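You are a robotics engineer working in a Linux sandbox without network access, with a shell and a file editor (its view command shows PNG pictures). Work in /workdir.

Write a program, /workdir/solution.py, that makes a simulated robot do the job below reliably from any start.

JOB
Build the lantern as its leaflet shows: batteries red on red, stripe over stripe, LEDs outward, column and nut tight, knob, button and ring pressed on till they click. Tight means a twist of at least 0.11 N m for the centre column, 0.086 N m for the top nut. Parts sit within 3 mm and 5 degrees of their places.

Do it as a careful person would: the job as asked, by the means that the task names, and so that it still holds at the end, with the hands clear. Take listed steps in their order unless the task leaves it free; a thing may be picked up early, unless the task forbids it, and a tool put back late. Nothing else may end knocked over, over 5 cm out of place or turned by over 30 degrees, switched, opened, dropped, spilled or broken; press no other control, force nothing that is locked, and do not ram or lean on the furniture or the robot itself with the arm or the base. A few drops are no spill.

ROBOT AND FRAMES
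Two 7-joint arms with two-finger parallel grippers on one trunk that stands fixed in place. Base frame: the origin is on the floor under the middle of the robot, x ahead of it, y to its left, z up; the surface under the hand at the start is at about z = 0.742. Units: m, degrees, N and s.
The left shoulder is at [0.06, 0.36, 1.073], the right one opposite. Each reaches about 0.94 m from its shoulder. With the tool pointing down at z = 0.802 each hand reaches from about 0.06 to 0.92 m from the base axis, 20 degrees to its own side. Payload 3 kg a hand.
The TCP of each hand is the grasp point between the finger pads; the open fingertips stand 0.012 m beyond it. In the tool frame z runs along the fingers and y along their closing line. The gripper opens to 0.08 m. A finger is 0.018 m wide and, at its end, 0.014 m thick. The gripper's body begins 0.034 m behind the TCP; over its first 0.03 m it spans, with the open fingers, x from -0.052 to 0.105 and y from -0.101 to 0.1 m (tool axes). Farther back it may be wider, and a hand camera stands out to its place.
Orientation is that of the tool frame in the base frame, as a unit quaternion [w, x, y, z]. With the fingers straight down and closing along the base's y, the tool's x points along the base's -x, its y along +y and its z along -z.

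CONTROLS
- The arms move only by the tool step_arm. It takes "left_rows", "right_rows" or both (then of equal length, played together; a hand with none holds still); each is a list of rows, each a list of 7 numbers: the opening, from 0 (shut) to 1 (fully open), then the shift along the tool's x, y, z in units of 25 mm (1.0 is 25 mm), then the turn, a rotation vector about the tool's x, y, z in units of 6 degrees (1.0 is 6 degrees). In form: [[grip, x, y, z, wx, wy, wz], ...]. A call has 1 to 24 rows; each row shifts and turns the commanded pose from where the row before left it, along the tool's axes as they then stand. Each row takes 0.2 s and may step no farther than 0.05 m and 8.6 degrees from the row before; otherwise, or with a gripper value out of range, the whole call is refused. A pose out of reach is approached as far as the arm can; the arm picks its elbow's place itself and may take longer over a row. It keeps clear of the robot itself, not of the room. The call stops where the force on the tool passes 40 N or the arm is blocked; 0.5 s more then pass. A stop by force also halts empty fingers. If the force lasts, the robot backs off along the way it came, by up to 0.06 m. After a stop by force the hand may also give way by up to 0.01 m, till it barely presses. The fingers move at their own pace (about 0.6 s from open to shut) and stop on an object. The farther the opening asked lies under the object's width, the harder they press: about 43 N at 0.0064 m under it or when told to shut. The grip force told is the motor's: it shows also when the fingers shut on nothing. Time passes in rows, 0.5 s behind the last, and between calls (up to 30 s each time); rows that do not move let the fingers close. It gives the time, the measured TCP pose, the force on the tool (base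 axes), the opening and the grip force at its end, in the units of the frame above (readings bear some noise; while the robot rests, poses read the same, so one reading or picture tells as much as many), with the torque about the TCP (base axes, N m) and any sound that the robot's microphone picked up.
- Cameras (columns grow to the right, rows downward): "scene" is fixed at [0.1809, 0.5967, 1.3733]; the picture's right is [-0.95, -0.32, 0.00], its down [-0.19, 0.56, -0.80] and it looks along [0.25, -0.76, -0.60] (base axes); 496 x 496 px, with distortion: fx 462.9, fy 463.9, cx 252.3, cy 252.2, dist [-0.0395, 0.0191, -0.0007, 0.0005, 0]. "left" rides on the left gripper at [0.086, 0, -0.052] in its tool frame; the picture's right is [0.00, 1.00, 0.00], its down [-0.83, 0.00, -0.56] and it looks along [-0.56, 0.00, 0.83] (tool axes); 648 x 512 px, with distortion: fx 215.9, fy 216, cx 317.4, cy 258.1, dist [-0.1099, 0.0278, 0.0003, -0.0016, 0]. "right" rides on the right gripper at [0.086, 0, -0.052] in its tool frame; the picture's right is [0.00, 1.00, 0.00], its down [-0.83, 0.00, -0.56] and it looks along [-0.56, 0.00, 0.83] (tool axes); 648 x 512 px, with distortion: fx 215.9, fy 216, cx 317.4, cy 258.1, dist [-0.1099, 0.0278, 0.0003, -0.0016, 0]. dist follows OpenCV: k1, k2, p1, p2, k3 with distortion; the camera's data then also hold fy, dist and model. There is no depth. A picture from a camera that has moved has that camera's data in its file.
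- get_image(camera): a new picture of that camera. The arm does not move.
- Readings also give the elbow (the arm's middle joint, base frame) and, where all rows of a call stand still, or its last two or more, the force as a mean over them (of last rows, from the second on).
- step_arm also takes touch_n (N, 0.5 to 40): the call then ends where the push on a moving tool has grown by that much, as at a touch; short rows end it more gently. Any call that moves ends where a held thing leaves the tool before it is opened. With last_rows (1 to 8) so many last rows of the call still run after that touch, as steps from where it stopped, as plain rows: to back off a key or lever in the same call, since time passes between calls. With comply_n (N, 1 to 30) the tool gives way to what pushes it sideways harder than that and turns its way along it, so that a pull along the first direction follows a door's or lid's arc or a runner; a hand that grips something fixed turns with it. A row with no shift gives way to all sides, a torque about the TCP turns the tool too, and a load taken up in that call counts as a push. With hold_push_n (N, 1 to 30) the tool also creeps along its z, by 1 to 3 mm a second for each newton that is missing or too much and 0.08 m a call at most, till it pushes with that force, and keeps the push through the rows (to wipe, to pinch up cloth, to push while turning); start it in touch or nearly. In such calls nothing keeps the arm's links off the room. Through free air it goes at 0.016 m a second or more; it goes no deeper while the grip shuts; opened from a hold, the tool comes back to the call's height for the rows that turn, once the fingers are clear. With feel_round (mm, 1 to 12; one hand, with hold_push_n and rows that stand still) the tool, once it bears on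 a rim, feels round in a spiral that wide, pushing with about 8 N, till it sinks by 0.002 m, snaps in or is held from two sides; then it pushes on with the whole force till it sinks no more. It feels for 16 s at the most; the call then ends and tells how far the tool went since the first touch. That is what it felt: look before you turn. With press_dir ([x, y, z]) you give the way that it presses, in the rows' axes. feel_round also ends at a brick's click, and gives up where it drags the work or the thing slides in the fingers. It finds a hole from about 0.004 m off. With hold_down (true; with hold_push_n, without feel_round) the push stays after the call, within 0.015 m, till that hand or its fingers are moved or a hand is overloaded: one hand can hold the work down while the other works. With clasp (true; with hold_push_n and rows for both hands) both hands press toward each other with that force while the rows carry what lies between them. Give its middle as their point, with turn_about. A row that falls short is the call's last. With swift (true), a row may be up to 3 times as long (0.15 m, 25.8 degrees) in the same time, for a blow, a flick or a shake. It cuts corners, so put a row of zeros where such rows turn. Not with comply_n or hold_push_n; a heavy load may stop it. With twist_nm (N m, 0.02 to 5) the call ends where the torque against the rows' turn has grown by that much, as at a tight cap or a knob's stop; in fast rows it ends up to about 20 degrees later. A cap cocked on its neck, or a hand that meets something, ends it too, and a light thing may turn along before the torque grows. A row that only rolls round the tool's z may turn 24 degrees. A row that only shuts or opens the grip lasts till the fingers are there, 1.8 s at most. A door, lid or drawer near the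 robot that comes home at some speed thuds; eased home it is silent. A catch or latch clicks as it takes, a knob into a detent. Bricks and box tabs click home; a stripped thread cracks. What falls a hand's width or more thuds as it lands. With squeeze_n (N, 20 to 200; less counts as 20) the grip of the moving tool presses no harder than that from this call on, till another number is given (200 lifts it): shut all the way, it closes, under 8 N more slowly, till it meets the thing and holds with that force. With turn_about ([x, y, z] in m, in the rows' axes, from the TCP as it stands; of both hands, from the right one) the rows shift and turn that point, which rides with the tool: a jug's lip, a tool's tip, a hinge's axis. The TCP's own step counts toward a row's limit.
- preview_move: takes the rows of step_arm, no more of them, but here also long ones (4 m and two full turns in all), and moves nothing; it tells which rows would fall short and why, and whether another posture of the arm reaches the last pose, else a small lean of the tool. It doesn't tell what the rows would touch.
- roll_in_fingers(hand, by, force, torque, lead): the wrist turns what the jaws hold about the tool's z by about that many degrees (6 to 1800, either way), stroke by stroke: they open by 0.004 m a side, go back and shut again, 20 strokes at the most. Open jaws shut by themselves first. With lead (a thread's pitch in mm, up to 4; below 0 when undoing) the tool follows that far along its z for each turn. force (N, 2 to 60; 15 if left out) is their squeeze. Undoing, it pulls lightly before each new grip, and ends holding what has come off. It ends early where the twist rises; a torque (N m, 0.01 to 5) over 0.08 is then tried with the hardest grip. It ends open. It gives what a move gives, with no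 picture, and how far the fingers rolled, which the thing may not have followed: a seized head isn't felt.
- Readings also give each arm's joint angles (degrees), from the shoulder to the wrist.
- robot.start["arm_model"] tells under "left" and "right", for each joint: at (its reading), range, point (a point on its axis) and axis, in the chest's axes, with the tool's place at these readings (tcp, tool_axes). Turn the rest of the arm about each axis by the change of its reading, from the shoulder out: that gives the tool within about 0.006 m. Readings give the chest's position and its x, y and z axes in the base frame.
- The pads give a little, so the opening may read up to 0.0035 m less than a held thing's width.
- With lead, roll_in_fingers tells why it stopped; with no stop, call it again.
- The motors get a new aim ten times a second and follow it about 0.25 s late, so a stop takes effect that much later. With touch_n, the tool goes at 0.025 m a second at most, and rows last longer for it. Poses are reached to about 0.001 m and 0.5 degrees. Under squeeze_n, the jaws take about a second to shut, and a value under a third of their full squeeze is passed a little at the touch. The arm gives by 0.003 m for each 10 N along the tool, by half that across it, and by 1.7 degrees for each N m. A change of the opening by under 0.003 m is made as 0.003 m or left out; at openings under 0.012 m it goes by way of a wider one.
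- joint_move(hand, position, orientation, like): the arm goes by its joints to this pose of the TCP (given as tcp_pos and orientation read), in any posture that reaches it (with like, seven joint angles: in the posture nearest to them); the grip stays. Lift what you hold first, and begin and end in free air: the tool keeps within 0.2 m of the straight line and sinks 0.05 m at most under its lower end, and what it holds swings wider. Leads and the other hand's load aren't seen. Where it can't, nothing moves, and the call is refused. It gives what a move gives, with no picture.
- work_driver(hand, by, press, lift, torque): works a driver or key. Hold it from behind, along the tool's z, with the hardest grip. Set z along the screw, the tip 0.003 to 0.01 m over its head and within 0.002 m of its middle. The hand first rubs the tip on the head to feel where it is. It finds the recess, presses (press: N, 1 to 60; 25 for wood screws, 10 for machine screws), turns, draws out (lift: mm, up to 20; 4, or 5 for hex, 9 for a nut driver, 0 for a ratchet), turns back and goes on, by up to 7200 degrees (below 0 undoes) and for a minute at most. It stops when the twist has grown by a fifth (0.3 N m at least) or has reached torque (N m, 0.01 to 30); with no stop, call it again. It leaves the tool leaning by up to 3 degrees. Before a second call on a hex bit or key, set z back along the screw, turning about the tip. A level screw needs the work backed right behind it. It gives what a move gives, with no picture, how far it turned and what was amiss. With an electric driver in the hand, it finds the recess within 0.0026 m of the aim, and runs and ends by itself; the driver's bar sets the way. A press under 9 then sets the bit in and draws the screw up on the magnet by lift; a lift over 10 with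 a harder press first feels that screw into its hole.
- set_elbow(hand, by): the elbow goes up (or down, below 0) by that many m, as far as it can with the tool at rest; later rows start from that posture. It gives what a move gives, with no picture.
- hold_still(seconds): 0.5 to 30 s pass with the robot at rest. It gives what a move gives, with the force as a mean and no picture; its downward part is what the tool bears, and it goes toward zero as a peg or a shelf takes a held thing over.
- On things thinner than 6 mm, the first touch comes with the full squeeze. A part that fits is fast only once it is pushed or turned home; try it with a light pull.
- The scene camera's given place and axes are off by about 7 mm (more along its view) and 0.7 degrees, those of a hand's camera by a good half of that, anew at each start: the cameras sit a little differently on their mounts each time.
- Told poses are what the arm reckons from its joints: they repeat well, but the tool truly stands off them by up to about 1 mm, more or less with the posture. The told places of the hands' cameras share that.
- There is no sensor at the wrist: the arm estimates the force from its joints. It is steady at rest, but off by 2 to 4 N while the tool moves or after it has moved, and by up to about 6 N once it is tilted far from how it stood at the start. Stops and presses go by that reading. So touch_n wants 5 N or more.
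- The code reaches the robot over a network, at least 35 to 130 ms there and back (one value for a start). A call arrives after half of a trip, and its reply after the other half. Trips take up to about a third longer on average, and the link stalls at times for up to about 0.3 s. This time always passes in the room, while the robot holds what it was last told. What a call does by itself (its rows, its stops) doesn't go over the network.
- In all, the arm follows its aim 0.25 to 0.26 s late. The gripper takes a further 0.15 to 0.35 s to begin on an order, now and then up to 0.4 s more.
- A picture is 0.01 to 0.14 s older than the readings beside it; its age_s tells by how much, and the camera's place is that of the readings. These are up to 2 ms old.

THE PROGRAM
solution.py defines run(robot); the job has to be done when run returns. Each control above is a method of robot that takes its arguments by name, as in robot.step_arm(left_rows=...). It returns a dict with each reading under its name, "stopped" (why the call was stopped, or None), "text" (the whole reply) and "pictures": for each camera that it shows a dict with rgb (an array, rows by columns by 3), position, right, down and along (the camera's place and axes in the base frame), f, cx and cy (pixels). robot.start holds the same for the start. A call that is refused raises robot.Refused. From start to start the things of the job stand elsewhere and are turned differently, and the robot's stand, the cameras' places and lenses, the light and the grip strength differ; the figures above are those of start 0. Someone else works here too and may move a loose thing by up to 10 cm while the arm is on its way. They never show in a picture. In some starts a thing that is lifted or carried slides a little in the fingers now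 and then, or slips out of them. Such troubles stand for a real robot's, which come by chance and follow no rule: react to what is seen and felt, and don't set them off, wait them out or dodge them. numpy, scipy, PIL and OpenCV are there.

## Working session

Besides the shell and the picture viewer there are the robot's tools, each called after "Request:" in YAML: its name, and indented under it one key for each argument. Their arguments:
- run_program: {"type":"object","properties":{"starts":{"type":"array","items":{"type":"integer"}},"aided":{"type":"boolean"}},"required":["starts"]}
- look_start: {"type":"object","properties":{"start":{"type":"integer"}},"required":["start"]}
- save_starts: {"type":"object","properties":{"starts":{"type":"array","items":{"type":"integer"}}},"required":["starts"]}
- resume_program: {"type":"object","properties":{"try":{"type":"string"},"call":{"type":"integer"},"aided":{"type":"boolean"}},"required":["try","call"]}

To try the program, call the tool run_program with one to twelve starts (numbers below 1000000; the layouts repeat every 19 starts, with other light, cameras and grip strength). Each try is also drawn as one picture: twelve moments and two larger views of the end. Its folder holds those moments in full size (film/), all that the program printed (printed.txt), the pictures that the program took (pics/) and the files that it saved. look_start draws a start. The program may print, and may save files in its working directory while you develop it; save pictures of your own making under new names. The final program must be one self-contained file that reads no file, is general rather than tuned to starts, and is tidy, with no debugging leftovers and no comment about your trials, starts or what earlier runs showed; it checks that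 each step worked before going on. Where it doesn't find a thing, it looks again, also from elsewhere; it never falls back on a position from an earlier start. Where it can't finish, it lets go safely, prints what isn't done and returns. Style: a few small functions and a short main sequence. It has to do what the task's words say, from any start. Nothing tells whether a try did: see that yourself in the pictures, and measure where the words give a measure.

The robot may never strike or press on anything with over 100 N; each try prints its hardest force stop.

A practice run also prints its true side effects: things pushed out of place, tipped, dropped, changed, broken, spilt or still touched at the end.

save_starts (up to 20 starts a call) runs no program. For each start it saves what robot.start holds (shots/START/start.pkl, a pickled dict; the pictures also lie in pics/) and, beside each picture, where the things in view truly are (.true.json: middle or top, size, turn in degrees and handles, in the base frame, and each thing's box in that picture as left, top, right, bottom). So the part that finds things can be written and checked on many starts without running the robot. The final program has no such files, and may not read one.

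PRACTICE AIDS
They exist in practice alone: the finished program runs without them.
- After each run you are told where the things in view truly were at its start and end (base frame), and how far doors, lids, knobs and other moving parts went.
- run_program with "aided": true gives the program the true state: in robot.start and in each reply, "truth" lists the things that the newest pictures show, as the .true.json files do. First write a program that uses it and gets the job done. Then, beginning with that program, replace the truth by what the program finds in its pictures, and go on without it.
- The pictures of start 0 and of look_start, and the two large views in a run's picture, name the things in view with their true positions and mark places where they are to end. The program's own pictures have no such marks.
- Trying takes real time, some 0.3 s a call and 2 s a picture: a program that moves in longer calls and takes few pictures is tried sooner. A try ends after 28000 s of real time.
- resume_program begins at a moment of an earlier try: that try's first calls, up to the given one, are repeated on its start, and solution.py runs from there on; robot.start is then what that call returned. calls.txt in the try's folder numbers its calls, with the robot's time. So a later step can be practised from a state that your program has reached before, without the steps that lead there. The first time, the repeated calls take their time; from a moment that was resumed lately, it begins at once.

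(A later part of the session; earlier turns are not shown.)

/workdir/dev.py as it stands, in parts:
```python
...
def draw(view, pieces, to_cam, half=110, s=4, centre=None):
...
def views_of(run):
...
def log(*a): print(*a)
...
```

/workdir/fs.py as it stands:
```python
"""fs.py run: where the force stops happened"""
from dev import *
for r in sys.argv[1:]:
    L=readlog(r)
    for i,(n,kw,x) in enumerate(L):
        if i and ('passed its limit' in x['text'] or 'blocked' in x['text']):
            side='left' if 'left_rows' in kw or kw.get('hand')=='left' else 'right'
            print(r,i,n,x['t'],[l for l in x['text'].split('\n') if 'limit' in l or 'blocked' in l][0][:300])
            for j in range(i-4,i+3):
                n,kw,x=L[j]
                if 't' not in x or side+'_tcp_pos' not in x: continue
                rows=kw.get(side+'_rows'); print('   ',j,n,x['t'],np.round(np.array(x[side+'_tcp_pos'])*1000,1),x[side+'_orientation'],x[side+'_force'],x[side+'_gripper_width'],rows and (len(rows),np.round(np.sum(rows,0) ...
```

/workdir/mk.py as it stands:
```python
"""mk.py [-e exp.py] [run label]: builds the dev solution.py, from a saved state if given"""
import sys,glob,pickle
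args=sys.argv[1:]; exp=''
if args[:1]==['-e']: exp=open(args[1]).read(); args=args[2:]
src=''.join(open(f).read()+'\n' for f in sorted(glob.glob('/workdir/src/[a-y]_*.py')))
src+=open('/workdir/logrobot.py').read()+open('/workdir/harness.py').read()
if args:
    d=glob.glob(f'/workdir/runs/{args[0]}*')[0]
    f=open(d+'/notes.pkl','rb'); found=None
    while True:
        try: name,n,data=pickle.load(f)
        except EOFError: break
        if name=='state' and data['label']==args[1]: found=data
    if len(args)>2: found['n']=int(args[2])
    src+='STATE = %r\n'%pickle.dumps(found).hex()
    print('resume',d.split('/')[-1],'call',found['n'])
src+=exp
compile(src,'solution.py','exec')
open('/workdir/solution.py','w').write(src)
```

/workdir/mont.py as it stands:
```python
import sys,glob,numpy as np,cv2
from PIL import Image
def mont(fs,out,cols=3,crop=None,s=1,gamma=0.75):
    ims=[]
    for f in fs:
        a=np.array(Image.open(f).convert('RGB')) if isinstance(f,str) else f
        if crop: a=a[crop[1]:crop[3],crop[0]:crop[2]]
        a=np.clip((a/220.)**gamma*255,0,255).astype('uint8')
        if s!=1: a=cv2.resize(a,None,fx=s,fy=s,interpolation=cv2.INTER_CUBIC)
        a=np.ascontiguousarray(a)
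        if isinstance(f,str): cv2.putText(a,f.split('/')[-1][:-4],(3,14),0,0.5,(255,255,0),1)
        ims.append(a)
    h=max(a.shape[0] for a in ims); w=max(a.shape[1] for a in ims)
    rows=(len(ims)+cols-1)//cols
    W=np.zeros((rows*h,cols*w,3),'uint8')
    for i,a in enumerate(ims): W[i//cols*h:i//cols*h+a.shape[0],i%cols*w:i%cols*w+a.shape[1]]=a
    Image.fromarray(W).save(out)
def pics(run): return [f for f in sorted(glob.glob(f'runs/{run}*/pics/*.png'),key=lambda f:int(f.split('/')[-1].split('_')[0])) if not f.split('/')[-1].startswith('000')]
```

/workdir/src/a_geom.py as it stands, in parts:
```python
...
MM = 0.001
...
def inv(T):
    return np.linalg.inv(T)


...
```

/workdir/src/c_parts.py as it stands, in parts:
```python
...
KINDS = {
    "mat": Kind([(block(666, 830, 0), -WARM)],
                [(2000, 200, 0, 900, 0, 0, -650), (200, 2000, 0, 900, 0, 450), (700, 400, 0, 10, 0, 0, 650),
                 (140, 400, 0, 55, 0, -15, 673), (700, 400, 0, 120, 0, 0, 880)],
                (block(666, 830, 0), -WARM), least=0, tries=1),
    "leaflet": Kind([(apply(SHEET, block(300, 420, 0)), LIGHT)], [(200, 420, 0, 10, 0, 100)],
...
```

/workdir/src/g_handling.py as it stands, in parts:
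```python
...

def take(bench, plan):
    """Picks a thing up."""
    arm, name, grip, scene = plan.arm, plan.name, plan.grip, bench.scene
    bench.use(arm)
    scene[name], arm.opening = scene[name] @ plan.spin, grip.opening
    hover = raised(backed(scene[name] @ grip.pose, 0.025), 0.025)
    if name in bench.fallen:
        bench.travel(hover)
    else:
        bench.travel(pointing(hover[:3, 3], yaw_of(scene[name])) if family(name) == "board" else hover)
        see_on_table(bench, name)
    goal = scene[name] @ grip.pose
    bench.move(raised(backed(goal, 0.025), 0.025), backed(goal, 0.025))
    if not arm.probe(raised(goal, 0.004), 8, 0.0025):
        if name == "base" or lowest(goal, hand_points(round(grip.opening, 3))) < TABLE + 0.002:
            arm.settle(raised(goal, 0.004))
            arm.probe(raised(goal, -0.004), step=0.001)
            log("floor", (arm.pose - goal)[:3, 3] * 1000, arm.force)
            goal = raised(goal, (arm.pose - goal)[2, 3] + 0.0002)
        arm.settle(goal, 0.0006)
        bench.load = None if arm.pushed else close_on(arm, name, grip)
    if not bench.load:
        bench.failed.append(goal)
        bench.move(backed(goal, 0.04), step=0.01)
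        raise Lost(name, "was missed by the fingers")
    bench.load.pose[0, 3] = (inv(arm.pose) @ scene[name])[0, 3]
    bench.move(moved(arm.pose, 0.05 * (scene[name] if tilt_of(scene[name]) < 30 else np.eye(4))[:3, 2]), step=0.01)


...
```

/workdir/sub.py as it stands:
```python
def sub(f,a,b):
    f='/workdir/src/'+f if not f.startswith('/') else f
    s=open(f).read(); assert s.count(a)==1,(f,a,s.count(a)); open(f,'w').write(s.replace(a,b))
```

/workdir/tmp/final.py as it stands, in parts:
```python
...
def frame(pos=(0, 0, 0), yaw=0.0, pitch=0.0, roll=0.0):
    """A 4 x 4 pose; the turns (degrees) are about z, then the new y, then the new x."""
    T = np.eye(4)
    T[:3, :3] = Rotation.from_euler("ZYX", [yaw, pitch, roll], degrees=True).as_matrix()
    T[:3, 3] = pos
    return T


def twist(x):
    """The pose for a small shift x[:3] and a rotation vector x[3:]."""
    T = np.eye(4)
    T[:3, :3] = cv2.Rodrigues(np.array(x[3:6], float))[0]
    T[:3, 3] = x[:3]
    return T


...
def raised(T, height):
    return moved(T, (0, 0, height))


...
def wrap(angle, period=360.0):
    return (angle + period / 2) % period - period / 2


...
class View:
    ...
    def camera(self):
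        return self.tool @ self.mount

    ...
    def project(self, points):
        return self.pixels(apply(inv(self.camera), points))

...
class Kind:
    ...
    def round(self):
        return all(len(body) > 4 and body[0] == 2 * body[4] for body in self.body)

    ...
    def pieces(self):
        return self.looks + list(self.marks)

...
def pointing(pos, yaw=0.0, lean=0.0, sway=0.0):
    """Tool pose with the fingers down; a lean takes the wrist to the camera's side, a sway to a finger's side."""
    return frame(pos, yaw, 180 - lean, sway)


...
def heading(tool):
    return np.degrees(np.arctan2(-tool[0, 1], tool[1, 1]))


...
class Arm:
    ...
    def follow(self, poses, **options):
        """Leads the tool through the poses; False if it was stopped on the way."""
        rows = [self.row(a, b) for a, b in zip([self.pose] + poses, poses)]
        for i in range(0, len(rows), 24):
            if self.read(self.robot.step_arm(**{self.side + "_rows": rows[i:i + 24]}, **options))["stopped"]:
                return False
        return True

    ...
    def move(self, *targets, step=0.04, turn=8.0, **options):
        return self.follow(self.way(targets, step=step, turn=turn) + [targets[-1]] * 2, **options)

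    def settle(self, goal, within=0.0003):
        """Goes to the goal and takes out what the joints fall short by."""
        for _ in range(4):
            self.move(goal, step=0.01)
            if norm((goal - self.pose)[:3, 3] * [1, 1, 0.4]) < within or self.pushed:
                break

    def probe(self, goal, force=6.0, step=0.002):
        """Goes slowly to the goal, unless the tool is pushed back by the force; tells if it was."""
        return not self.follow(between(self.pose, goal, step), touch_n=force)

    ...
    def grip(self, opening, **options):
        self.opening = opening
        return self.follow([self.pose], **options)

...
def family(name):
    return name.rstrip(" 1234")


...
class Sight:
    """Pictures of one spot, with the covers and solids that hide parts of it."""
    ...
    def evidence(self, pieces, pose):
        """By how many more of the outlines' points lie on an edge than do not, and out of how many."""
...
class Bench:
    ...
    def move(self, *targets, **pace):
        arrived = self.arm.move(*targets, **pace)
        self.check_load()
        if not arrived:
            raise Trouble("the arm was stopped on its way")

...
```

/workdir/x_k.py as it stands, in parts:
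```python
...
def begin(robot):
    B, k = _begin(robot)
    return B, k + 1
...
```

```bash
cd /workdir && cat runs/045_start94/dev.txt | cut -c1-160
```

```text
0.2 20 [0.472, 0.064] 150.0 10 floor 0.2 z 754.2 [1.3 0.8 0. ] [-0.06  0.1 ] True 12.9 12.9 []
0.2 200 [0.473, 0.064] 150.0 5 floor 4.6 z 758.8 [-1.1 -0.3  2.4] [ 0.02 -0.26] True 0.0 0.0 []
-0.3 20 [0.473, 0.064] 150.0 7 floor 0.2 z 754.2 [0.1 0.2 0.5] [-0.1  -0.06] True 13.2 13.2 []
-0.3 200 [0.473, 0.064] 150.0 14 floor 0.2 z 754.2 [-2.5 -0.9  2. ] [0. 0.] True 12.9 12.9 []
0.5 20 [0.473, 0.065] 150.0 10 floor 0.2 z 754.2 [ 0.8  0.8 -0.6] [0. 0.] True 12.9 12.9 []
0.5 200 [0.473, 0.064] 150.0 13 floor 0.2 z 755.3 [-0.2  0.1 -1.1] [0. 0.] True 0.0 0.0 []
0.2 20 [0.474, 0.064] 149.0 7 floor 0.3 z 754.1 [-1.2  1.4  0.3] [0. 0.] True 13.2 13.2 []
0.2 200 [0.475, 0.064] 149.0 7 floor 0.3 z 754.4 [-0.8  0.2  0.2] [ 0.22 -0.4 ] True 12.9 12.9 []
-0.3 20 [0.476, 0.063] 149.0 5 floor 3.2 z 757.6 [1.6 2.7 0.5] [ 0.38 -0.44] True 0.0 0.0 []
-0.3 200 [0.476, 0.063] 149.0 6 floor 0.2 z 754.1 [-0.6 -0.6 -0.3] [0.14 0.21] True 12.9 12.9 []
0.5 20 [0.476, 0.064] 149.0 13 floor 0.2 z 755.3 [-0.1  0.3 -0.8] [-0.1  -0.06] False 11.9 0.0 ['N (the readings are ']
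0.5 200 [0.478, 0.063] 149.0 9 floor 0.3 z 754.4 [-0.2 -0.4 -0.6] [0.3  0.17] True 12.9 12.9 []
0.2 20 [0.479, 0.062] 149.0 16 floor 0.3 z 754.4 [ 1.1 -0.4  0.2] [0.4  0.23] True 12.9 12.9 []
0.2 200 [0.48, 0.061] 149.0 10 floor 0.4 z 754.4 [ 0.1  0.7 -0.8] [ 0.07 -0.36] True 12.9 12.9 []
-0.3 20 [0.481, 0.061] 149.0 5 floor 0.3 z 754.5 [-0.9  0.5  0.8] [-0.27  0.24] True 12.9 12.9 []
-0.3 200 [0.482, 0.061] 149.0 10 floor 0.5 z 754.3 [ 0.3  0.9 -0.3] [ 0.17 -0.3 ] True 12.9 12.9 []
0.5 20 [0.482, 0.06] 149.0 11 floor 0.2 z 754.2 [-1.3  0.6 -0.1] [ 0.06 -0.1 ] True 13.2 12.9 []
0.5 200 [0.482, 0.06] 149.0 11 floor 0.3 z 754.3 [0.1 0.8 0.2] [0.1  0.06] True 12.9 12.9 []
0.2 20 [0.483, 0.06] 149.0 4 floor 0.4 z 754.4 [0.1 1.2 0.8] [-0.06  0.1 ] True 12.9 12.9 []
0.2 200 [0.483, 0.06] 149.0 9 floor 0.3 z 754.3 [-0.4  0.5  0.5] [-0.09 -0.31] True 12.9 12.9 []
-0.3 20 [0.483, 0.061] 149.0 11 floor 0.0 z 754.0 [-0.9  0.  -0.8] [-0.21  0.14] True 12.9 12.9 []
-0.3 200 [0.483, 0.06] 149.0 11 floor 0.4 z 754.4 [0.1 0.7 0. ] [0.04 0.16] True 12.9 12.9 []
0.5 20 [0.483, 0.06] 149.0 14 floor 0.2 z 754.2 [-0.5  0.2 -0.1] [0. 0.] True 13.2 13.2 []
0.5 200 [0.483, 0.059] 149.0 10 floor 0.3 z 754.3 [-0.6  0.4 -1.3] [0. 0.] True 12.9 12.9 []
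0.2 20 [0.484, 0.059] 149.0 5 floor 0.1 z 754.4 [0.  1.4 0.3] [0. 0.] True 13.2 0.0 []
0.2 200 [0.486, 0.059] 149.0 12 floor 0.2 z 754.3 [ 0.1  1.  -0.3] [-0.4  -0.22] True 12.9 12.9 []
-0.3 20 [0.487, 0.059] 149.0 5 floor 0.2 z 754.3 [-1.4  0.2 -1. ] [-0.1  -0.06] True 12.9 12.9 []
-0.3 200 [0.488, 0.059] 149.0 5 floor 0.4 z 754.5 [-0.2  0.7 -0.3] [-0.01  0.26] True 12.9 12.9 []
0.5 20 [0.489, 0.058] 149.0 14 floor 0.1 z 754.5 [-1.   0.7 -0.6] [ 0.41 -0.03] True 12.9 12.9 []
0.5 200 [0.491, 0.058] 149.0 14 floor 0.2 z 754.7 [-1.  -0.1 -1.1] [-0.11  0.2 ] True 0.0 0.0 []
0.2 20 [0.492, 0.058] 149.0 7 floor 0.1 z 754.3 [0.  0.7 0. ] [-0.2  -0.11] True 13.2 12.9 []
0.2 200 [0.493, 0.057] 149.0 11 floor 0.3 z 754.4 [-0.1  0.1 -0.8] [-0.2  -0.11] True 12.9 12.9 []
-0.3 20 [0.494, 0.057] 149.0 14 floor 0.1 z 754.1 [-0.5  1.2 -0.3] [ 0.01 -0.26] True 13.2 12.9 []
-0.3 200 [0.494, 0.057] 149.0 6 floor 0.3 z 754.3 [-0.6  0.  -0.5] [-0.26 -0.01] True 12.9 12.9 []
0.5 20 [0.494, 0.056] 149.0 13 floor 0.3 z 754.3 [-1.3  1.1 -0.8] [0.14 0.21] True 12.9 12.9 []
0.5 200 [0.495, 0.055] 149.0 5 floor 0.2 z 755.4 [0.2 0.7 0. ] [-0.1  -0.06] False 13.9 0.0 [' N (the readings are']
0.2 20 [0.49, 0.058] 153.0 15 floor 0.4 z 754.5 [ 0.   0.3 -0.6] [0.08 0.31] True 12.9 12.9 []
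0.2 200 [0.49, 0.058] 153.0 11 floor 0.1 z 754.2 [0.5 0.4 0. ] [0.45 0.14] True 12.9 12.9 []
-0.3 20 [0.49, 0.057] 153.0 12 floor 0.3 z 754.2 [0.6 1.5 2.6] [ 0.06 -0.1 ] True 13.2 12.9 []
-0.3 200 [0.491, 0.056] 153.0 14 floor 0.3 z 754.3 [ 0.3  0.5 -0.4] [0. 0.] True 12.9 12.9 []
0.5 20 [0.492, 0.056] 153.0 12 floor 0.3 z 754.4 [-0.3  0.8  1. ] [0.1  0.06] True 13.2 12.9 []
0.5 200 [0.492, 0.056] 153.0 13 floor 0.3 z 754.4 [-0.1  0.6 -0.8] [0.14 0.22] True 12.9 12.9 []
0.2 20 [0.492, 0.055] 153.0 14 floor 0.3 z 754.4 [ 0.   1.6 -1.4] [ 0.12 -0.2 ] True 13.2 12.9 []
0.2 200 [0.492, 0.055] 153.0 14 floor 0.4 z 754.4 [-0.3  0.9 -0.4] [-0.02  0.26] True 12.9 12.9 []
-0.3 20 [0.492, 0.055] 153.0 8 floor 0.2 z 754.3 [-0.1  0.2 -0.7] [0. 0.] True 12.9 12.9 []
-0.3 200 [0.493, 0.055] 153.0 12 floor 0.1 z 754.1 [-0.3 -0.3  0.1] [0. 0.] True 12.9 12.9 []
0.5 20 [0.493, 0.055] 153.0 8 floor 0.2 z 754.2 [ 0.6  0.7 -0.5] [0. 0.] True 12.9 12.9 []
0.5 200 [0.494, 0.055] 153.0 6 floor 0.3 z 754.3 [ 0.4  1.2 -1.4] [0. 0.] True 12.9 12.9 []
```

```bash
cd /workdir && python3 fs.py 045_start94 | grep "^045" | cut -c1-150; cat > x_pinch.py <<'E'
def run(robot):
    B, first = begin(robot); arm = B.arm = B.arms[0]; rng = np.random.default_rng(2)
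    res = {}
    for rep in range(16):
        for mode in ('push soft', 'push full', 'high soft', 'plain soft'):
            arm.opening = 0.0235
            arm.move(raised(arm.pose, 0.78 - arm.pose[2, 3]))
            t = [t for t in B.robot.get_image(camera='left')['truth'] if t['name'] == 'led board' and t['tilt'] > 20][0]
            yaw = heading(arm.pose) + wrap(t['yaw'] + 90 - heading(arm.pose), 180)
            along = rng.uniform(0.003, 0.016)
            goal = pointing((*t['centre'][:2], 0.754), yaw + rng.uniform(-2, 2)) @ frame((along, rng.uniform(-0.0015, 0.0015), 0))
            arm.move(raised(goal, 0.012))
            arm.settle(raised(goal, 0.004))
            arm.probe(raised(goal, -0.004), step=0.001)
            floor = (arm.pose - goal)[2, 3]
            o = dict(hold_push_n=8) if 'push' in mode else {}
            if o: arm.follow([arm.pose] * 3, **o)
            if 'high' in mode: arm.move(raised(arm.pose, 0.003)); arm.settle(raised(goal, floor + rng.uniform(0.4, 1.2) * MM))
            z, f0, off = arm.pose[2, 3], arm.force, (inv(goal) @ arm.pose)[:2, 3] * 1000
            ok = arm.grip(0.0125 if 'soft' in mode else 0, squeeze_n=200, **o); w = arm.width; stop = str([l[68:82] for l in arm.reply['text'].split('\n') if 'its limit' in l])
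            z2, f1, g = arm.pose[2, 3], arm.force, arm.reply['left_grasp_force']
            arm.move(raised(arm.pose, 0.004), step=0.003); arm.grip(0); w2 = arm.width
            if w2 > 0.011: arm.probe(raised(goal, -0.002), step=0.001)
            arm.grip(0.0235)
            log(mode, t['centre'][:2], 'floor', round(floor * 1000, 1), 'z', round(z * 1000, 1), round(z2 * 1000, 1), off.round(1), f0[2], f1[2], g, ok, round(w * 1000, 1), round(w2 * 1000, 1), stop)
            res.setdefault(mode, []).append(int(w2 > 0.011))
    print(res)
E
python3 mk.py -e x_pinch.py 043_start94 "board 1" 298
```

```text
045_start94 132 step_arm 744.1 stopped in row 1 (left hand): the force on the tool passed its limit at 47 N (the readings are from after the stop); th
045_start94 437 step_arm 1118.6 stopped in row 1 (left hand): the force on the tool passed its limit at 171 N (the readings are from after the stop); 
resume 043_start94 call 298
```

Request:
resume_program:
  try: "043_start94"
  call: 298
  aided: true

```text
start 94: the program ran to its end; ended at 1591 s after 850 calls; force stops 1, the hardest at 40 N; side effects: none; picture: runs/046_start94/film.png
truly, at the start (base frame, m): lantern base middle [0.563, 0.032, 0.752], turned -77.0 degrees; battery middle [0.78, 0.283, 0.759], turned 15.0 degrees; battery middle [0.388, 0.333, 0.759], turned -16.0 degrees; lantern deck middle [0.513, 0.384, 0.768], turned 86.0 degrees; led board middle [0.591, 0.368, 0.783], turned -90.0 degrees; led board middle [0.589, 0.326, 0.783], turned -90.0 degrees; led board middle [0.589, 0.284, 0.783], turned -90.0 degrees; led board middle [0.589, 0.242, 0.783], turned -90.0 degrees; guard rod middle [0.615, -0.11, 0.794], turned -90.0 degrees; guard rod middle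 [0.615, -0.152, 0.794], turned -90.0 degrees; guard rod middle [0.615, -0.194, 0.794], turned -90.0 degrees; guard rod middle [0.615, -0.236, 0.794], turned -90.0 degrees; board retainer middle [0.559, -0.164, 0.749], turned -61.0 degrees; clear globe middle [0.426, -0.353, 0.788], turned 166.0 degrees; lantern hood middle [0.349, -0.198, 0.756], turned 14.0 degrees; dimmer knob middle [0.344, 0.019, 0.749], turned -143.0 degrees
truly, at the end (base frame, m): lantern base middle [0.431, -0.024, 0.752], turned -94.0 degrees; lantern deck middle [0.431, -0.025, 0.778], turned -94.0 degrees; led board middle [0.432, -0.01, 0.827], turned 176.0 degrees; led board middle [0.502, 0.048, 0.743], turned 154.0 degrees; led board middle [0.43, -0.041, 0.827], turned -4.0 degrees; led board middle [0.416, -0.023, 0.827], turned -94.0 degrees; guard rod middle [0.615, -0.194, 0.794], turned -90.0 degrees; guard rod middle [0.615, -0.236, 0.794], turned -90.0 degrees; board retainer middle [0.559, -0.164, 0.749], turned -61.0 degrees; clear globe middle [0.426, -0.353, 0.788], turned 166.0 degrees; lantern hood middle [0.349, -0.198, 0.756], turned 14.0 degrees; dimmer knob middle [0.391, -0.022, 0.795], turned -102.0 degrees; switch button middle [0.471, -0.027, 0.795], turned -110.0 degrees; centre column middle [0.615, -0.282, 0.836], turned -90.0 degrees; top nut middle [0.64, 0.156, 0.748], turned -144.0 degrees; hanging ring middle [0.467, -0.272, 0.748], turned 162.0 degrees
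{'push soft': [1, 1, 1, 1, 1, 1, 1, 1, 1, 1, 1, 1, 1, 1, 1, 1], 'push full': [0, 1, 0, 1, 1, 1, 1, 1, 1, 1, 1, 1, 1, 1, 1, 1], 'high soft': [0, 0, 0, 1, 0, 0, 0, 0, 0, 0, 0, 0, 0, 0, 1, 0], 'plain soft': [1, 1, 1, 0, 1, 1, 1, 1, 1, 1, 1, 1, 1, 0, 1, 1]}
```

```bash
cd /workdir && sort -s -k1,2 runs/046_start94/dev.txt | cut -c1-130
```

```text
high soft [0.474, 0.063] floor 0.2 z 755.2 755.8 [ 0.1 -0.2] 0.0 1.0 0.1 True 12.2 0.0 []
high soft [0.475, 0.061] floor 4.6 z 759.9 759.9 [ 0.2 -0.2] -0.2 -0.3 0.0 True 12.9 0.0 []
high soft [0.475, 0.061] floor 0.1 z 755.2 755.7 [-0.5 -0.2] -1.6 -0.5 0.1 True 11.9 0.0 []
high soft [0.478, 0.06] floor 0.1 z 754.7 755.7 [ 0. -0.] -0.6 0.2 3.3 False 15.2 12.9 []
high soft [0.48, 0.059] floor 0.4 z 755.2 755.6 [0.6 1. ] -0.5 1.5 0.0 True 12.9 0.0 []
high soft [0.482, 0.059] floor 0.0 z 754.8 754.8 [-0.1 -0.3] -0.7 -0.7 18.9 True 13.2 0.0 []
high soft [0.483, 0.059] floor 0.1 z 755.1 755.6 [-0.1 -0.2] -1.1 1.7 0.0 True 12.5 0.0 []
high soft [0.483, 0.058] floor 4.6 z 759.4 759.7 [ 0.2 -0.2] 0.2 0.1 0.1 True 12.9 0.0 []
high soft [0.484, 0.057] floor 4.1 z 759.0 759.0 [0.3 0.2] -1.1 -0.8 0.1 True 12.9 0.0 []
high soft [0.487, 0.055] floor 0.0 z 755.3 755.8 [-0.1  0.2] -0.5 1.8 0.0 True 12.9 0.0 []
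high soft [0.49, 0.053] floor 0.3 z 755.3 755.8 [-0.1  0.2] -1.0 0.6 0.0 True 12.9 0.0 []
high soft [0.491, 0.052] floor 0.3 z 755.5 755.8 [0.4 1. ] -1.3 1.4 0.0 True 12.9 0.0 []
high soft [0.491, 0.052] floor 0.3 z 755.0 755.7 [0.  0.2] -0.8 0.5 0.0 True 12.2 0.0 []
high soft [0.495, 0.05] floor 0.1 z 754.9 755.8 [ 0.  -0.4] -0.8 2.7 0.0 True 12.5 0.0 []
high soft [0.497, 0.048] floor 0.1 z 754.2 754.4 [-0.3 -0.4] -0.6 -1.1 19.7 True 13.2 12.9 []
high soft [0.501, 0.048] floor 0.1 z 754.6 754.6 [-0.2 -0.2] -0.4 -0.5 19.0 True 13.2 0.0 []
plain soft [0.474, 0.063] floor 0.2 z 754.2 754.3 [-0.   0.3] -0.9 -0.8 19.4 True 12.9 12.9 []
plain soft [0.475, 0.061] floor 0.3 z 754.3 754.3 [-0.2  0.4] -0.8 -0.5 17.6 True 13.2 12.9 []
plain soft [0.476, 0.061] floor 0.2 z 754.2 754.2 [-0.4 -0.3] 0.3 0.0 19.7 True 13.2 12.9 []
plain soft [0.478, 0.06] floor 4.6 z 758.6 758.9 [-0.8  0.2] 2.0 3.2 0.0 True 12.9 0.0 []
plain soft [0.48, 0.059] floor 0.3 z 754.3 754.3 [-0.1 -0.2] 0.3 0.0 19.9 True 13.2 12.9 []
plain soft [0.483, 0.058] floor 0.1 z 754.1 754.2 [-0.6  0.2] -0.2 -0.3 19.9 True 13.2 12.9 []
plain soft [0.482, 0.06] floor 0.3 z 754.3 754.5 [0.1 0.2] -0.9 -0.4 19.2 True 13.2 12.9 []
plain soft [0.483, 0.058] floor 0.5 z 754.5 754.3 [-0.3 -0.5] 0.4 -0.1 19.2 True 12.9 12.9 []
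plain soft [0.484, 0.057] floor 0.2 z 754.2 754.3 [-0.1  0.1] -0.3 -0.7 19.3 True 13.2 12.9 []
plain soft [0.488, 0.054] floor 0.3 z 754.3 754.3 [0.2 0.1] 0.9 0.8 19.9 True 12.9 12.9 []
plain soft [0.49, 0.053] floor 0.3 z 754.3 754.3 [-0.1  0.1] 0.4 0.2 19.7 True 13.2 12.9 []
plain soft [0.491, 0.052] floor 0.3 z 754.3 754.3 [-0.   0.3] -0.5 -0.6 18.9 True 13.2 12.9 []
plain soft [0.491, 0.052] floor 0.3 z 754.3 754.3 [ 0.3 -0.3] 0.1 -0.6 19.7 True 13.2 12.9 []
plain soft [0.496, 0.049] floor 0.2 z 754.2 755.7 [0.8 0.8] -0.8 2.9 0.2 True 13.2 0.0 []
plain soft [0.499, 0.049] floor 0.4 z 754.4 754.6 [-0.3  0.2] -0.3 -0.3 17.8 True 13.2 12.9 []
plain soft [0.501, 0.048] floor 0.2 z 754.2 754.3 [0.1 0.1] -0.6 -1.1 19.9 True 12.9 12.9 []
push full [0.474, 0.063] floor 4.3 z 758.5 758.5 [-0.3 -0.1] 7.3 6.8 26.2 True 0.0 0.0 []
push full [0.475, 0.062] floor 0.8 z 754.7 754.3 [0.2 0.5] 7.3 6.9 34.1 True 12.9 12.9 []
push full [0.475, 0.061] floor 4.6 z 758.2 758.2 [0.3 1. ] 6.8 7.6 26.2 True 0.0 0.0 []
push full [0.477, 0.06] floor 0.1 z 754.1 754.3 [-0.1  0.2] 10.1 7.2 34.5 True 12.9 12.9 []
push full [0.478, 0.059] floor 0.1 z 754.1 754.1 [-0.3 -0. ] 8.6 8.5 34.1 True 12.9 12.9 []
push full [0.48, 0.059] floor 0.2 z 754.2 754.3 [-0.4  0.7] 9.4 7.8 34.0 True 12.9 12.9 []
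push full [0.481, 0.059] floor 0.1 z 754.1 754.1 [-0.8  0.2] 6.0 7.4 34.1 True 12.9 12.9 []
push full [0.482, 0.059] floor 0.2 z 754.2 754.2 [0.5 0.8] 8.8 9.0 33.6 True 12.9 12.9 []
push full [0.482, 0.058] floor 0.1 z 754.1 754.1 [-0.2  0.7] 9.1 6.6 34.2 True 12.9 12.9 []
push full [0.486, 0.056] floor 0.1 z 754.1 754.1 [-0.1  0.1] 8.6 6.8 34.2 True 12.9 12.9 []
push full [0.49, 0.053] floor 0.0 z 754.0 754.2 [-0.1  0.1] 7.6 7.3 33.7 True 12.9 12.9 []
push full [0.491, 0.053] floor 0.4 z 754.4 754.2 [0.8 0.4] 9.5 6.4 34.0 True 12.9 12.9 []
push full [0.491, 0.052] floor 0.3 z 754.2 754.2 [-0.1 -0. ] 7.9 8.6 33.8 True 12.9 12.9 []
push full [0.493, 0.051] floor 0.1 z 754.1 754.1 [ 0.1 -0.3] 9.1 6.5 33.7 True 12.9 12.9 []
push full [0.497, 0.049] floor 0.3 z 754.3 754.3 [ 0.2 -0. ] 9.2 6.2 33.7 True 12.9 12.9 []
push full [0.499, 0.049] floor 0.4 z 754.4 754.3 [-0.5  0.8] 8.2 8.6 33.5 True 12.9 12.9 []
push soft [0.472, 0.064] floor 0.0 z 754.0 754.2 [0.4 0.1] 8.2 7.0 19.0 True 13.2 12.9 []
push soft [0.474, 0.063] floor 0.3 z 754.3 754.4 [0.7 0.1] 9.4 -0.6 0.0 False 17.8 12.9 [' at 40 N (the ']
push soft [0.477, 0.061] floor 0.1 z 754.1 754.1 [0.3 0.6] 8.1 7.3 19.3 True 13.2 12.9 []
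push soft [0.477, 0.06] floor 0.1 z 754.1 754.3 [-0.1  0.3] 7.1 8.9 18.4 True 13.2 12.9 []
push soft [0.478, 0.06] floor 0.3 z 754.2 754.1 [-0.5  0.4] 10.5 9.5 19.2 True 13.2 12.9 []
push soft [0.479, 0.059] floor 0.2 z 754.2 754.3 [-0.4  0.6] 9.7 7.4 18.8 True 13.2 12.9 []
push soft [0.482, 0.059] floor 0.0 z 753.9 753.9 [-0.4  0.9] 8.4 6.0 18.9 True 13.2 12.9 []
push soft [0.484, 0.059] floor 0.5 z 754.4 754.4 [0.3 0.3] 9.2 6.6 19.8 True 13.2 12.9 []
push soft [0.482, 0.058] floor 0.5 z 754.3 754.3 [0.1 1.2] 5.9 9.2 19.7 True 13.2 12.9 []
push soft [0.485, 0.056] floor 0.1 z 754.0 754.3 [0.3 0.2] 7.5 8.9 19.3 True 13.2 12.9 []
push soft [0.488, 0.054] floor 0.2 z 754.2 754.2 [0.  1.1] 9.8 7.2 19.6 True 13.2 12.9 []
push soft [0.491, 0.053] floor 0.2 z 754.2 754.3 [-0.6  0.6] 7.7 5.3 19.4 True 13.2 12.9 []
push soft [0.49, 0.052] floor 0.5 z 754.3 754.3 [-0.1  0.2] 9.4 8.7 18.4 True 13.2 12.9 []
push soft [0.492, 0.051] floor 0.1 z 754.1 754.1 [-0.1  1.1] 7.7 8.3 18.8 True 13.2 12.9 []
push soft [0.497, 0.048] floor 0.2 z 754.2 754.2 [-0.   0.4] 9.1 6.0 19.6 True 13.2 12.9 []
push soft [0.498, 0.049] floor 0.3 z 754.2 754.2 [-0.3  0.5] 9.1 8.8 19.2 True 13.2 12.9 []
```

```bash
cd /workdir && cat > t.py <<'E'
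from sub import sub
sub('g_handling.py','''def take(bench, plan):
''','''def pinch_up(arm, width):
    """Lifts a flat thing a little by its edges, gently and with the fingertips held down, so that they cannot ride up on it."""
    arm.follow([arm.pose] * 3, hold_push_n=8)
    arm.grip(width - MM, hold_push_n=8)
    return raised(arm.pose, 0.004)


def take(bench, plan):
''')
sub('g_handling.py','''            goal = raised(goal, (arm.pose - goal)[2, 3] + 0.0002)
        arm.settle(goal, 0.0006)
''','''            goal = raised(goal, (arm.pose - goal)[2, 3] + 0.0002)
            if family(name) == "board" and grip.width > 0.01:
                goal, scene[name] = pinch_up(arm, grip.width), raised(scene[name], 0.004)
        arm.settle(goal, 0.0006)
''')
E
python3 t.py; sed -n '/^def pinch_up/,/^def let_go/p' src/g_handling.py; grep -n -A45 "LOST board" runs/043_start71/dev.txt | cut -c1-190 | grep -v "flat?\|swing\|now"
```

```text
def pinch_up(arm, width):
    """Lifts a flat thing a little by its edges, gently and with the fingertips held down, so that they cannot ride up on it."""
    arm.follow([arm.pose] * 3, hold_push_n=8)
    arm.grip(width - MM, hold_push_n=8)
    return raised(arm.pose, 0.004)


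def take(bench, plan):
    """Picks a thing up."""
    arm, name, grip, scene = plan.arm, plan.name, plan.grip, bench.scene
    bench.use(arm)
    scene[name], arm.opening = scene[name] @ plan.spin, grip.opening
    hover = raised(backed(scene[name] @ grip.pose, 0.025), 0.025)
    if name in bench.fallen:
        bench.travel(hover)
    else:
        bench.travel(pointing(hover[:3, 3], yaw_of(scene[name])) if family(name) == "board" else hover)
        see_on_table(bench, name)
    goal = scene[name] @ grip.pose
    bench.move(raised(backed(goal, 0.025), 0.025), backed(goal, 0.025))
    if not arm.probe(raised(goal, 0.004), 8, 0.0025):
        if name == "base" or lowest(goal, hand_points(round(grip.opening, 3))) < TABLE + 0.002:
            arm.settle(raised(goal, 0.004))
            arm.probe(raised(goal, -0.004), step=0.001)
            log("floor", (arm.pose - goal)[:3, 3] * 1000, arm.force)
            goal = raised(goal, (arm.pose - goal)[2, 3] + 0.0002)
            if family(name) == "board" and grip.width > 0.01:
                goal, scene[name] = pinch_up(arm, grip.width), raised(scene[name], 0.004)
        arm.settle(goal, 0.0006)
        bench.load = None if arm.pushed else close_on(arm, name, grip)
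    if not bench.load:
        bench.failed.append(goal)
        bench.move(backed(goal, 0.04), step=0.01)
        raise Lost(name, "was missed by the fingers")
    bench.load.pose[0, 3] = (inv(arm.pose) @ scene[name])[0, 3]
    bench.move(moved(arm.pose, 0.05 * (scene[name] if tilt_of(scene[name]) < 30 else np.eye(4))[:3, 2]), step=0.01)


def let_go(bench, pose):
110:LOST board 2 [ 554.1   137.7   955.5  -103.98  146.79   -0.18] 0.0 470.7
111-lost: the board 2 slipped out of the fingers
118-look for board 2 [0.55 0.14] 3 0.23 [ 556.64  172.8   742.8   126.73    1.2  -126.73] [521.65 172.14 743.1 ] 90
120-look for board 2 [0.56 0.11] 3 0.22 [ 556.64  172.8   742.8   126.73    1.2  -126.73] [521.65 172.14 743.1 ] 90
122-look for board 2 [0.56 0.27] 3 0.28 [ 556.53  172.37  742.86  110.29  -28.58 -108.46] [521.54 171.49 742.82] 90
124-look for board 2 [0.4  0.11] 3 0.39 [ 556.21  172.48  743.39 -119.49  -18.12  118.3 ] [521.21 171.86 743.25] 91
125-plan board 2 -0.84 False
126-shift board 2 -1.0 None
127-push board 2 ('left', array([ 521.54,  149.93,  754.  , -128.24,  126.31,    0.  ]), array([-0.45, 30.  ,  0.  ]))
128-floor [-0.54  0.07  0.3 ] [-1.4  0.3  0.6]
129-pushed [ 0.86 29.87  0.4 ] [-1.3 -2.8  2.8] False
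130-lost: the board 2 has to be found again
132-look for board 2 [0.56 0.2 ] 3 0.25 [ 556.54  196.73  742.8   127.      0.61 -127.  ] [521.54 196.39 743.1 ] 90
134-look for board 2 [0.56 0.27] 3 0.27 [ 556.48  196.55  742.53  119.57  -13.56 -119.32] [521.48 196.02 742.82] 90
138-look for board 2 [0.56 0.11] 3 0.36 [ 556.33  197.24  742.33 -120.16  -14.35  121.15] [521.34 196.79 742.87] 90
139-plan board 2 -0.84 False
140-shift board 2 -1.0 None
141-push board 2 ('left', array([ 521.58,  174.79,  754.  , -127.98,  126.58,    0.  ]), array([-0.66, 60.  ,  0.  ]))
142-floor [-0.18  0.41  0.1 ] [-1.3 -1.7  1.8]
143-pushed [-0.78 60.31  0.2 ] [-0.6 -1.5  1.1] False
144-lost: the board 2 has to be found again
146-look for board 2 [0.56 0.26] 3 0.21 [ 556.41  251.82  742.8   126.98    0.66 -126.98] [521.41 251.45 743.1 ] 90
148-look for board 2 [0.56 0.27] 3 0.25 [ 556.48  251.61  742.8  -127.22    0.13  127.22] [521.48 251.68 743.1 ] 90
150-look for board 2 [0.56 0.11] 3 0.43 [ 556.46  250.69  743.52 -115.27  -22.51  114.14] [521.46 250.89 743.52] 90
151-plan board 2 -0.84 False
152-shift board 2 4.66 (array([-10.67,  -4.44,  34.91, -79.33,  50.54, -50.54]), np.float64(8.917795332606275))
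153-floor [-0.56 -0.61 -0.1 ] [-1.  -0.4  2. ]
154-gripped board 2 left 0.0 [520.8  250.4  756.1  126.41 125.7   -1.96] [ 10.7  26.9   2.5 140.2   4.   12.1 -81.2] 782.8
155-lost: the board 2 was missed by the fingers
--
185:LOST board 2 [719.5  204.1  804.7  122.42 121.55 -11.43] 0.0 976.4
186-lost: the board 2 slipped out of the fingers
188-look for board 2 [0.75 0.2 ] 3 0.28 [ 761.02  203.17  742.8  -126.56    1.58  126.56] [726.03 204.04 743.1 ] 90
194-look for board 2 [0.72 0.27] 3 0.26 [ 761.02  203.17  742.8  -126.56    1.58  126.56] [726.03 204.04 743.1 ] 90
196-look for board 2 [0.72 0.11] 3 0.36 [ 760.78  203.75  742.25 -118.84  -14.77  118.5 ] [725.79 204.33 742.52] 90
197-plan board 2 -0.84 False
198-shift board 2 4.77 (array([-11.41,  -3.11,  35.  , -75.73,  58.11, -58.11]), np.float64(4.9284928744765875))
199-floor [0.51 0.19 0.24] [-2.4  0.   1.6]
200-gripped board 2 left 69.0 [ 725.7   204.2   754.4  -128.29 -125.77   -0.36] [  9.2  50.    4.6  92.   -6.3  38.4 -74. ] 1068.7
201-table board 2 [720.   202.91 755.92 119.27 119.27 -15.7 ] [ 1.4  -0.71  0.58]
202-lost: the board 2 has to be found again
208-look for board 2 [0.76 0.2 ] 3 0.29 [ 756.29  197.61  742.8  -126.97    0.69  126.97] [721.3  197.99 743.1 ] 90
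210-look for board 2 [0.72 0.27] 3 0.27 [ 756.29  197.61  742.8  -126.97    0.69  126.97] [721.3  197.99 743.1 ] 90
216-look for board 2 [0.72 0.11] 3 0.33 [ 756.27  198.69  742.43 -111.55  -27.47  111.97] [721.27 198.58 742.84] 90
217-plan board 2 -0.84 False
218-shift board 2 -1.0 None
219-push board 2 ('left', array([721.25, 176.21, 757.8 , 162.  ,  -0.07,  -0.01]), array([ 0.03, 30.  ,  0.  ]))
222-floor [-0.25  0.49  0.3 ] [-0.7  0.2 -1. ]
223-pushed [-0.05 28.79 -0.2 ] [-3.1 -1.6  2.9] False
224-lost: the board 2 has to be found again
228-look for board 2 [0.76 0.23] 3 0.29 [ 756.48  221.43  742.8  -127.11    0.37  127.11] [721.48 221.64 743.1 ] 90
```

```bash
cd /workdir && sed -n 110,125p runs/043_start71/dev.txt | cut -c1-170; python3 - <<'E'
from dev import *
L,V=views_of('043_start71')
last=None; show=[]
for v in V:
    x=L[v.n][2]; T=[t for t in x.get('truth',[]) if t['name']=='led board' and t['tilt']>20]
    if T:
        s=(T[0]['centre'],T[0]['yaw'],T[0]['tilt'],T[0]['foot_top_z'])
        if s!=last: print(v.n,s)
        last=s
        if len(show)<12: show.append((v,T[0]))
ims=[]
for v,t in show:
    c=v.project(np.array([t['centre']]))[0]
    im=cv2.warpAffine(np.ascontiguousarray(v.image[...,:3]),np.array([[3,0,3*(55-c[0])],[0,3,3*(55-c[1])]],float),(330,330),flags=cv2.INTER_CUBIC)
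    ims.append(np.clip(im,0,255).astype('uint8'))
Image.fromarray(np.vstack([np.hstack(ims[i:i+4]) for i in range(0,12,4)])).save('tmp/a.png')
E
```

```text
LOST board 2 [ 554.1   137.7   955.5  -103.98  146.79   -0.18] 0.0 470.7
lost: the board 2 slipped out of the fingers
  now home [ 480.3  -359.5  1378.8     0.18 -180.      0.36] [ -1.3 -17.    1.1  90.8   0.1 106.2  -0.3] None 478.2
swing 0.057 [-12.1  20.8  35.5 128.6 -20.5  35.8 -30.9] [553.9  138.3  872.1  102.3  147.97   0.  ]
  now 0.032 [  1.7  18.2  21.9 129.1 -11.7  34.4 -36.9] [553.8  138.1  872.1  102.3  147.97   0.  ] None
swing 0.065 [ -15.7   22.2   39.2  128.   -23.7   37.1 -143.4] [ 554.7   137.9   872.1  -179.55    6.29    0.36]
  now 0.041 [  -3.6   19.2   27.2  128.4  -15.1   35.5 -149.3] [ 555.    137.7   872.4  -179.77    6.3     0.36] None
flat? 150 124 537
look for board 2 [0.55 0.14] 3 0.23 [ 556.64  172.8   742.8   126.73    1.2  -126.73] [521.65 172.14 743.1 ] 90
flat? 160 120 557
look for board 2 [0.56 0.11] 3 0.22 [ 556.64  172.8   742.8   126.73    1.2  -126.73] [521.65 172.14 743.1 ] 90
flat? 118 161 585
look for board 2 [0.56 0.27] 3 0.28 [ 556.53  172.37  742.86  110.29  -28.58 -108.46] [521.54 171.49 742.82] 90
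flat? 181 237 611
look for board 2 [0.4  0.11] 3 0.39 [ 556.21  172.48  743.39 -119.49  -18.12  118.3 ] [521.21 171.86 743.25] 91
plan board 2 -0.84 False
248 ([0.521, 0.173, 0.743], 91.0, 90, [0.742, 0.744])
295 ([0.521, 0.197, 0.743], 91.0, 90, [0.742, 0.744])
333 ([0.521, 0.252, 0.743], 90.0, 90, [0.742, 0.744])
374 ([0.526, 0.251, 0.743], 89.0, 90, [0.742, 0.744])
421 ([0.72, 0.201, 0.743], 90.0, 90, [0.742, 0.744])
462 ([0.725, 0.204, 0.743], 89.0, 90, [0.742, 0.744])
510 ([0.721, 0.198, 0.743], 90.0, 90, [0.742, 0.744])
551 ([0.721, 0.222, 0.743], 90.0, 90, [0.742, 0.744])
```

View /workdir/tmp/a.png

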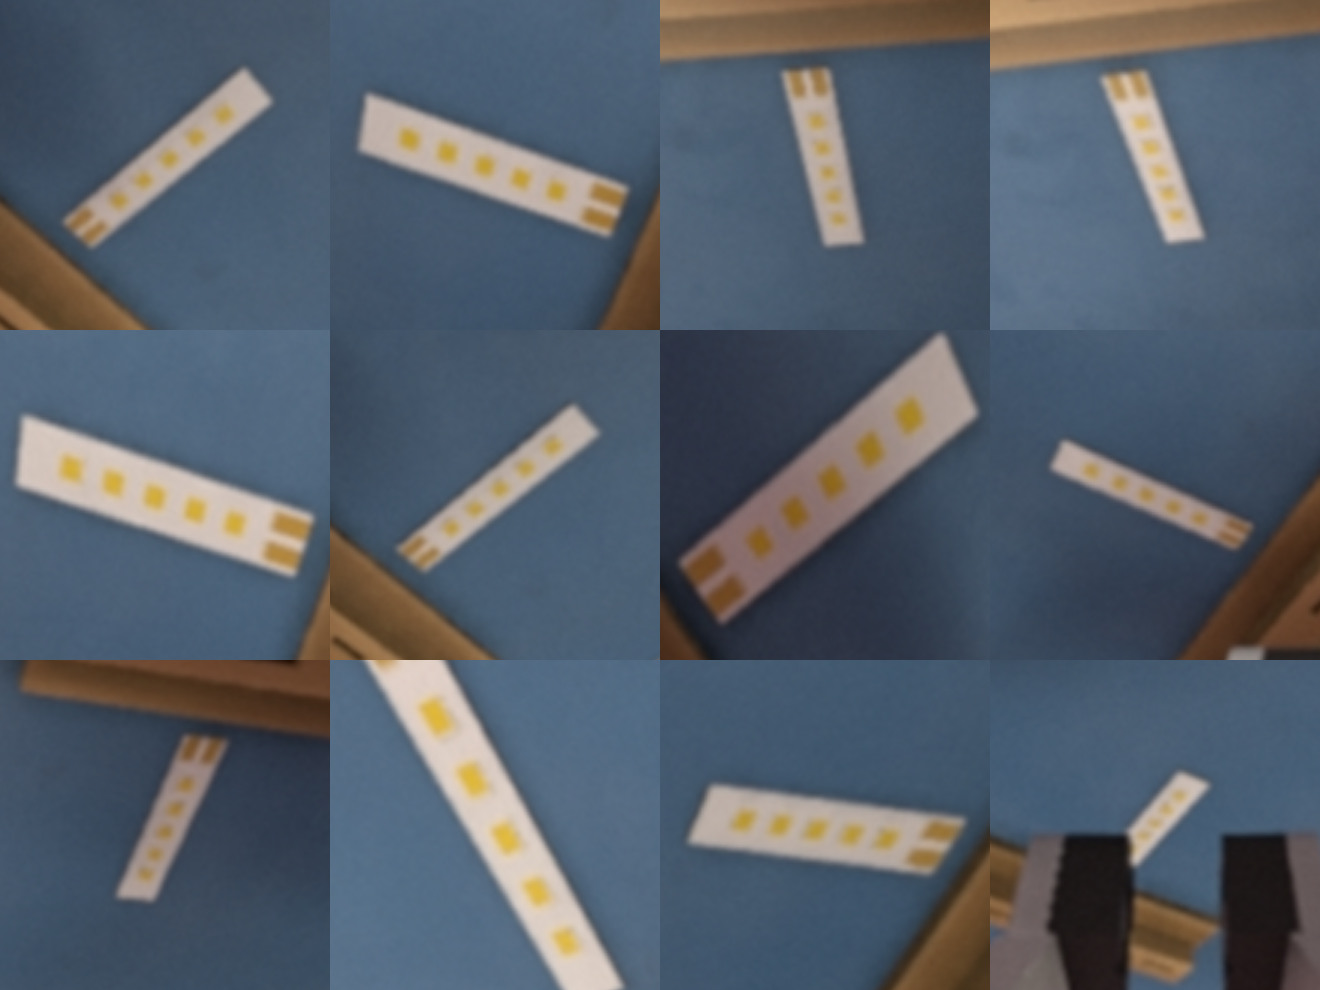

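```bash
cd /workdir && python3 - <<'E'
from dev import *
L,V=views_of('043_start71')
pose=twist([.55664,.1728,.7428,*np.radians([126.73,1.2,-126.73])]); k=KINDS['board']
vs=[v for v in V if 248<=v.n<285]
print([v.n for v in vs], pose.round(2))
ims=[]
for v in vs[:9]:
    ims.append(draw(v,k.pieces,inv(v.camera)@pose,half=55,s=4))
    S=Sight([v],[],[]); print(v.n,(v.camera[:3,3]*1000).round(),[np.round(S.evidence([p],pose),1) for p in k.pieces[:3]],np.round(S.evidence(k.pieces,pose)))
Image.fromarray(np.vstack([np.hstack(ims[i:i+3]) for i in range(0,9,3)])).save('tmp/a.png')
E
```

```text
[248, 252, 256, 259, 262, 265, 268, 271, 274, 277, 280, 283] [[ 0.    0.02 -1.    0.56]
 [-0.   -1.   -0.02  0.17]
 [-1.    0.    0.    0.74]
 [ 0.    0.    0.    1.  ]]
248 [491.  78. 923.] [array([ 7.6, 92. ]), array([ 6.6, 50. ]), array([ 6.6, 50. ])] [ 52. 177.]
252 [526. 221. 923.] [array([  1.9, 108. ]), array([ 6.4, 50. ]), array([ 6.4, 50. ])] [ 52. 202.]
256 [642. 129. 922.] [array([ 2., 73.]), array([ 6.6, 50. ]), array([ 6.6, 50. ])] [ 47. 159.]
259 [643.  96. 922.] [array([ 4.8, 73. ]), array([ 6.6, 50. ]), array([ 6.6, 50. ])] [ 50. 159.]
262 [531. 192. 923.] [array([ -2.3, 122. ]), array([ 7.6, 50. ]), array([ 7.6, 50. ])] [ 55. 232.]
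265 [490.  50. 923.] [array([10.2, 88. ]), array([ 6.5, 50. ]), array([ 6.5, 50. ])] [ 54. 172.]
268 [509. 195. 923.] [array([-35.5, 140. ]), array([ 8.3, 50. ]), array([ 8.8, 50. ])] [ 30. 268.]
271 [509. 343. 923.] [array([ 2.6, 79. ]), array([ 6.5, 50. ]), array([ 6.5, 50. ])] [ 42. 163.]
274 [643. 279. 923.] [array([-1.2, 72. ]), array([ 6.3, 50. ]), array([ 6.4, 50. ])] [ 42. 158.]
```

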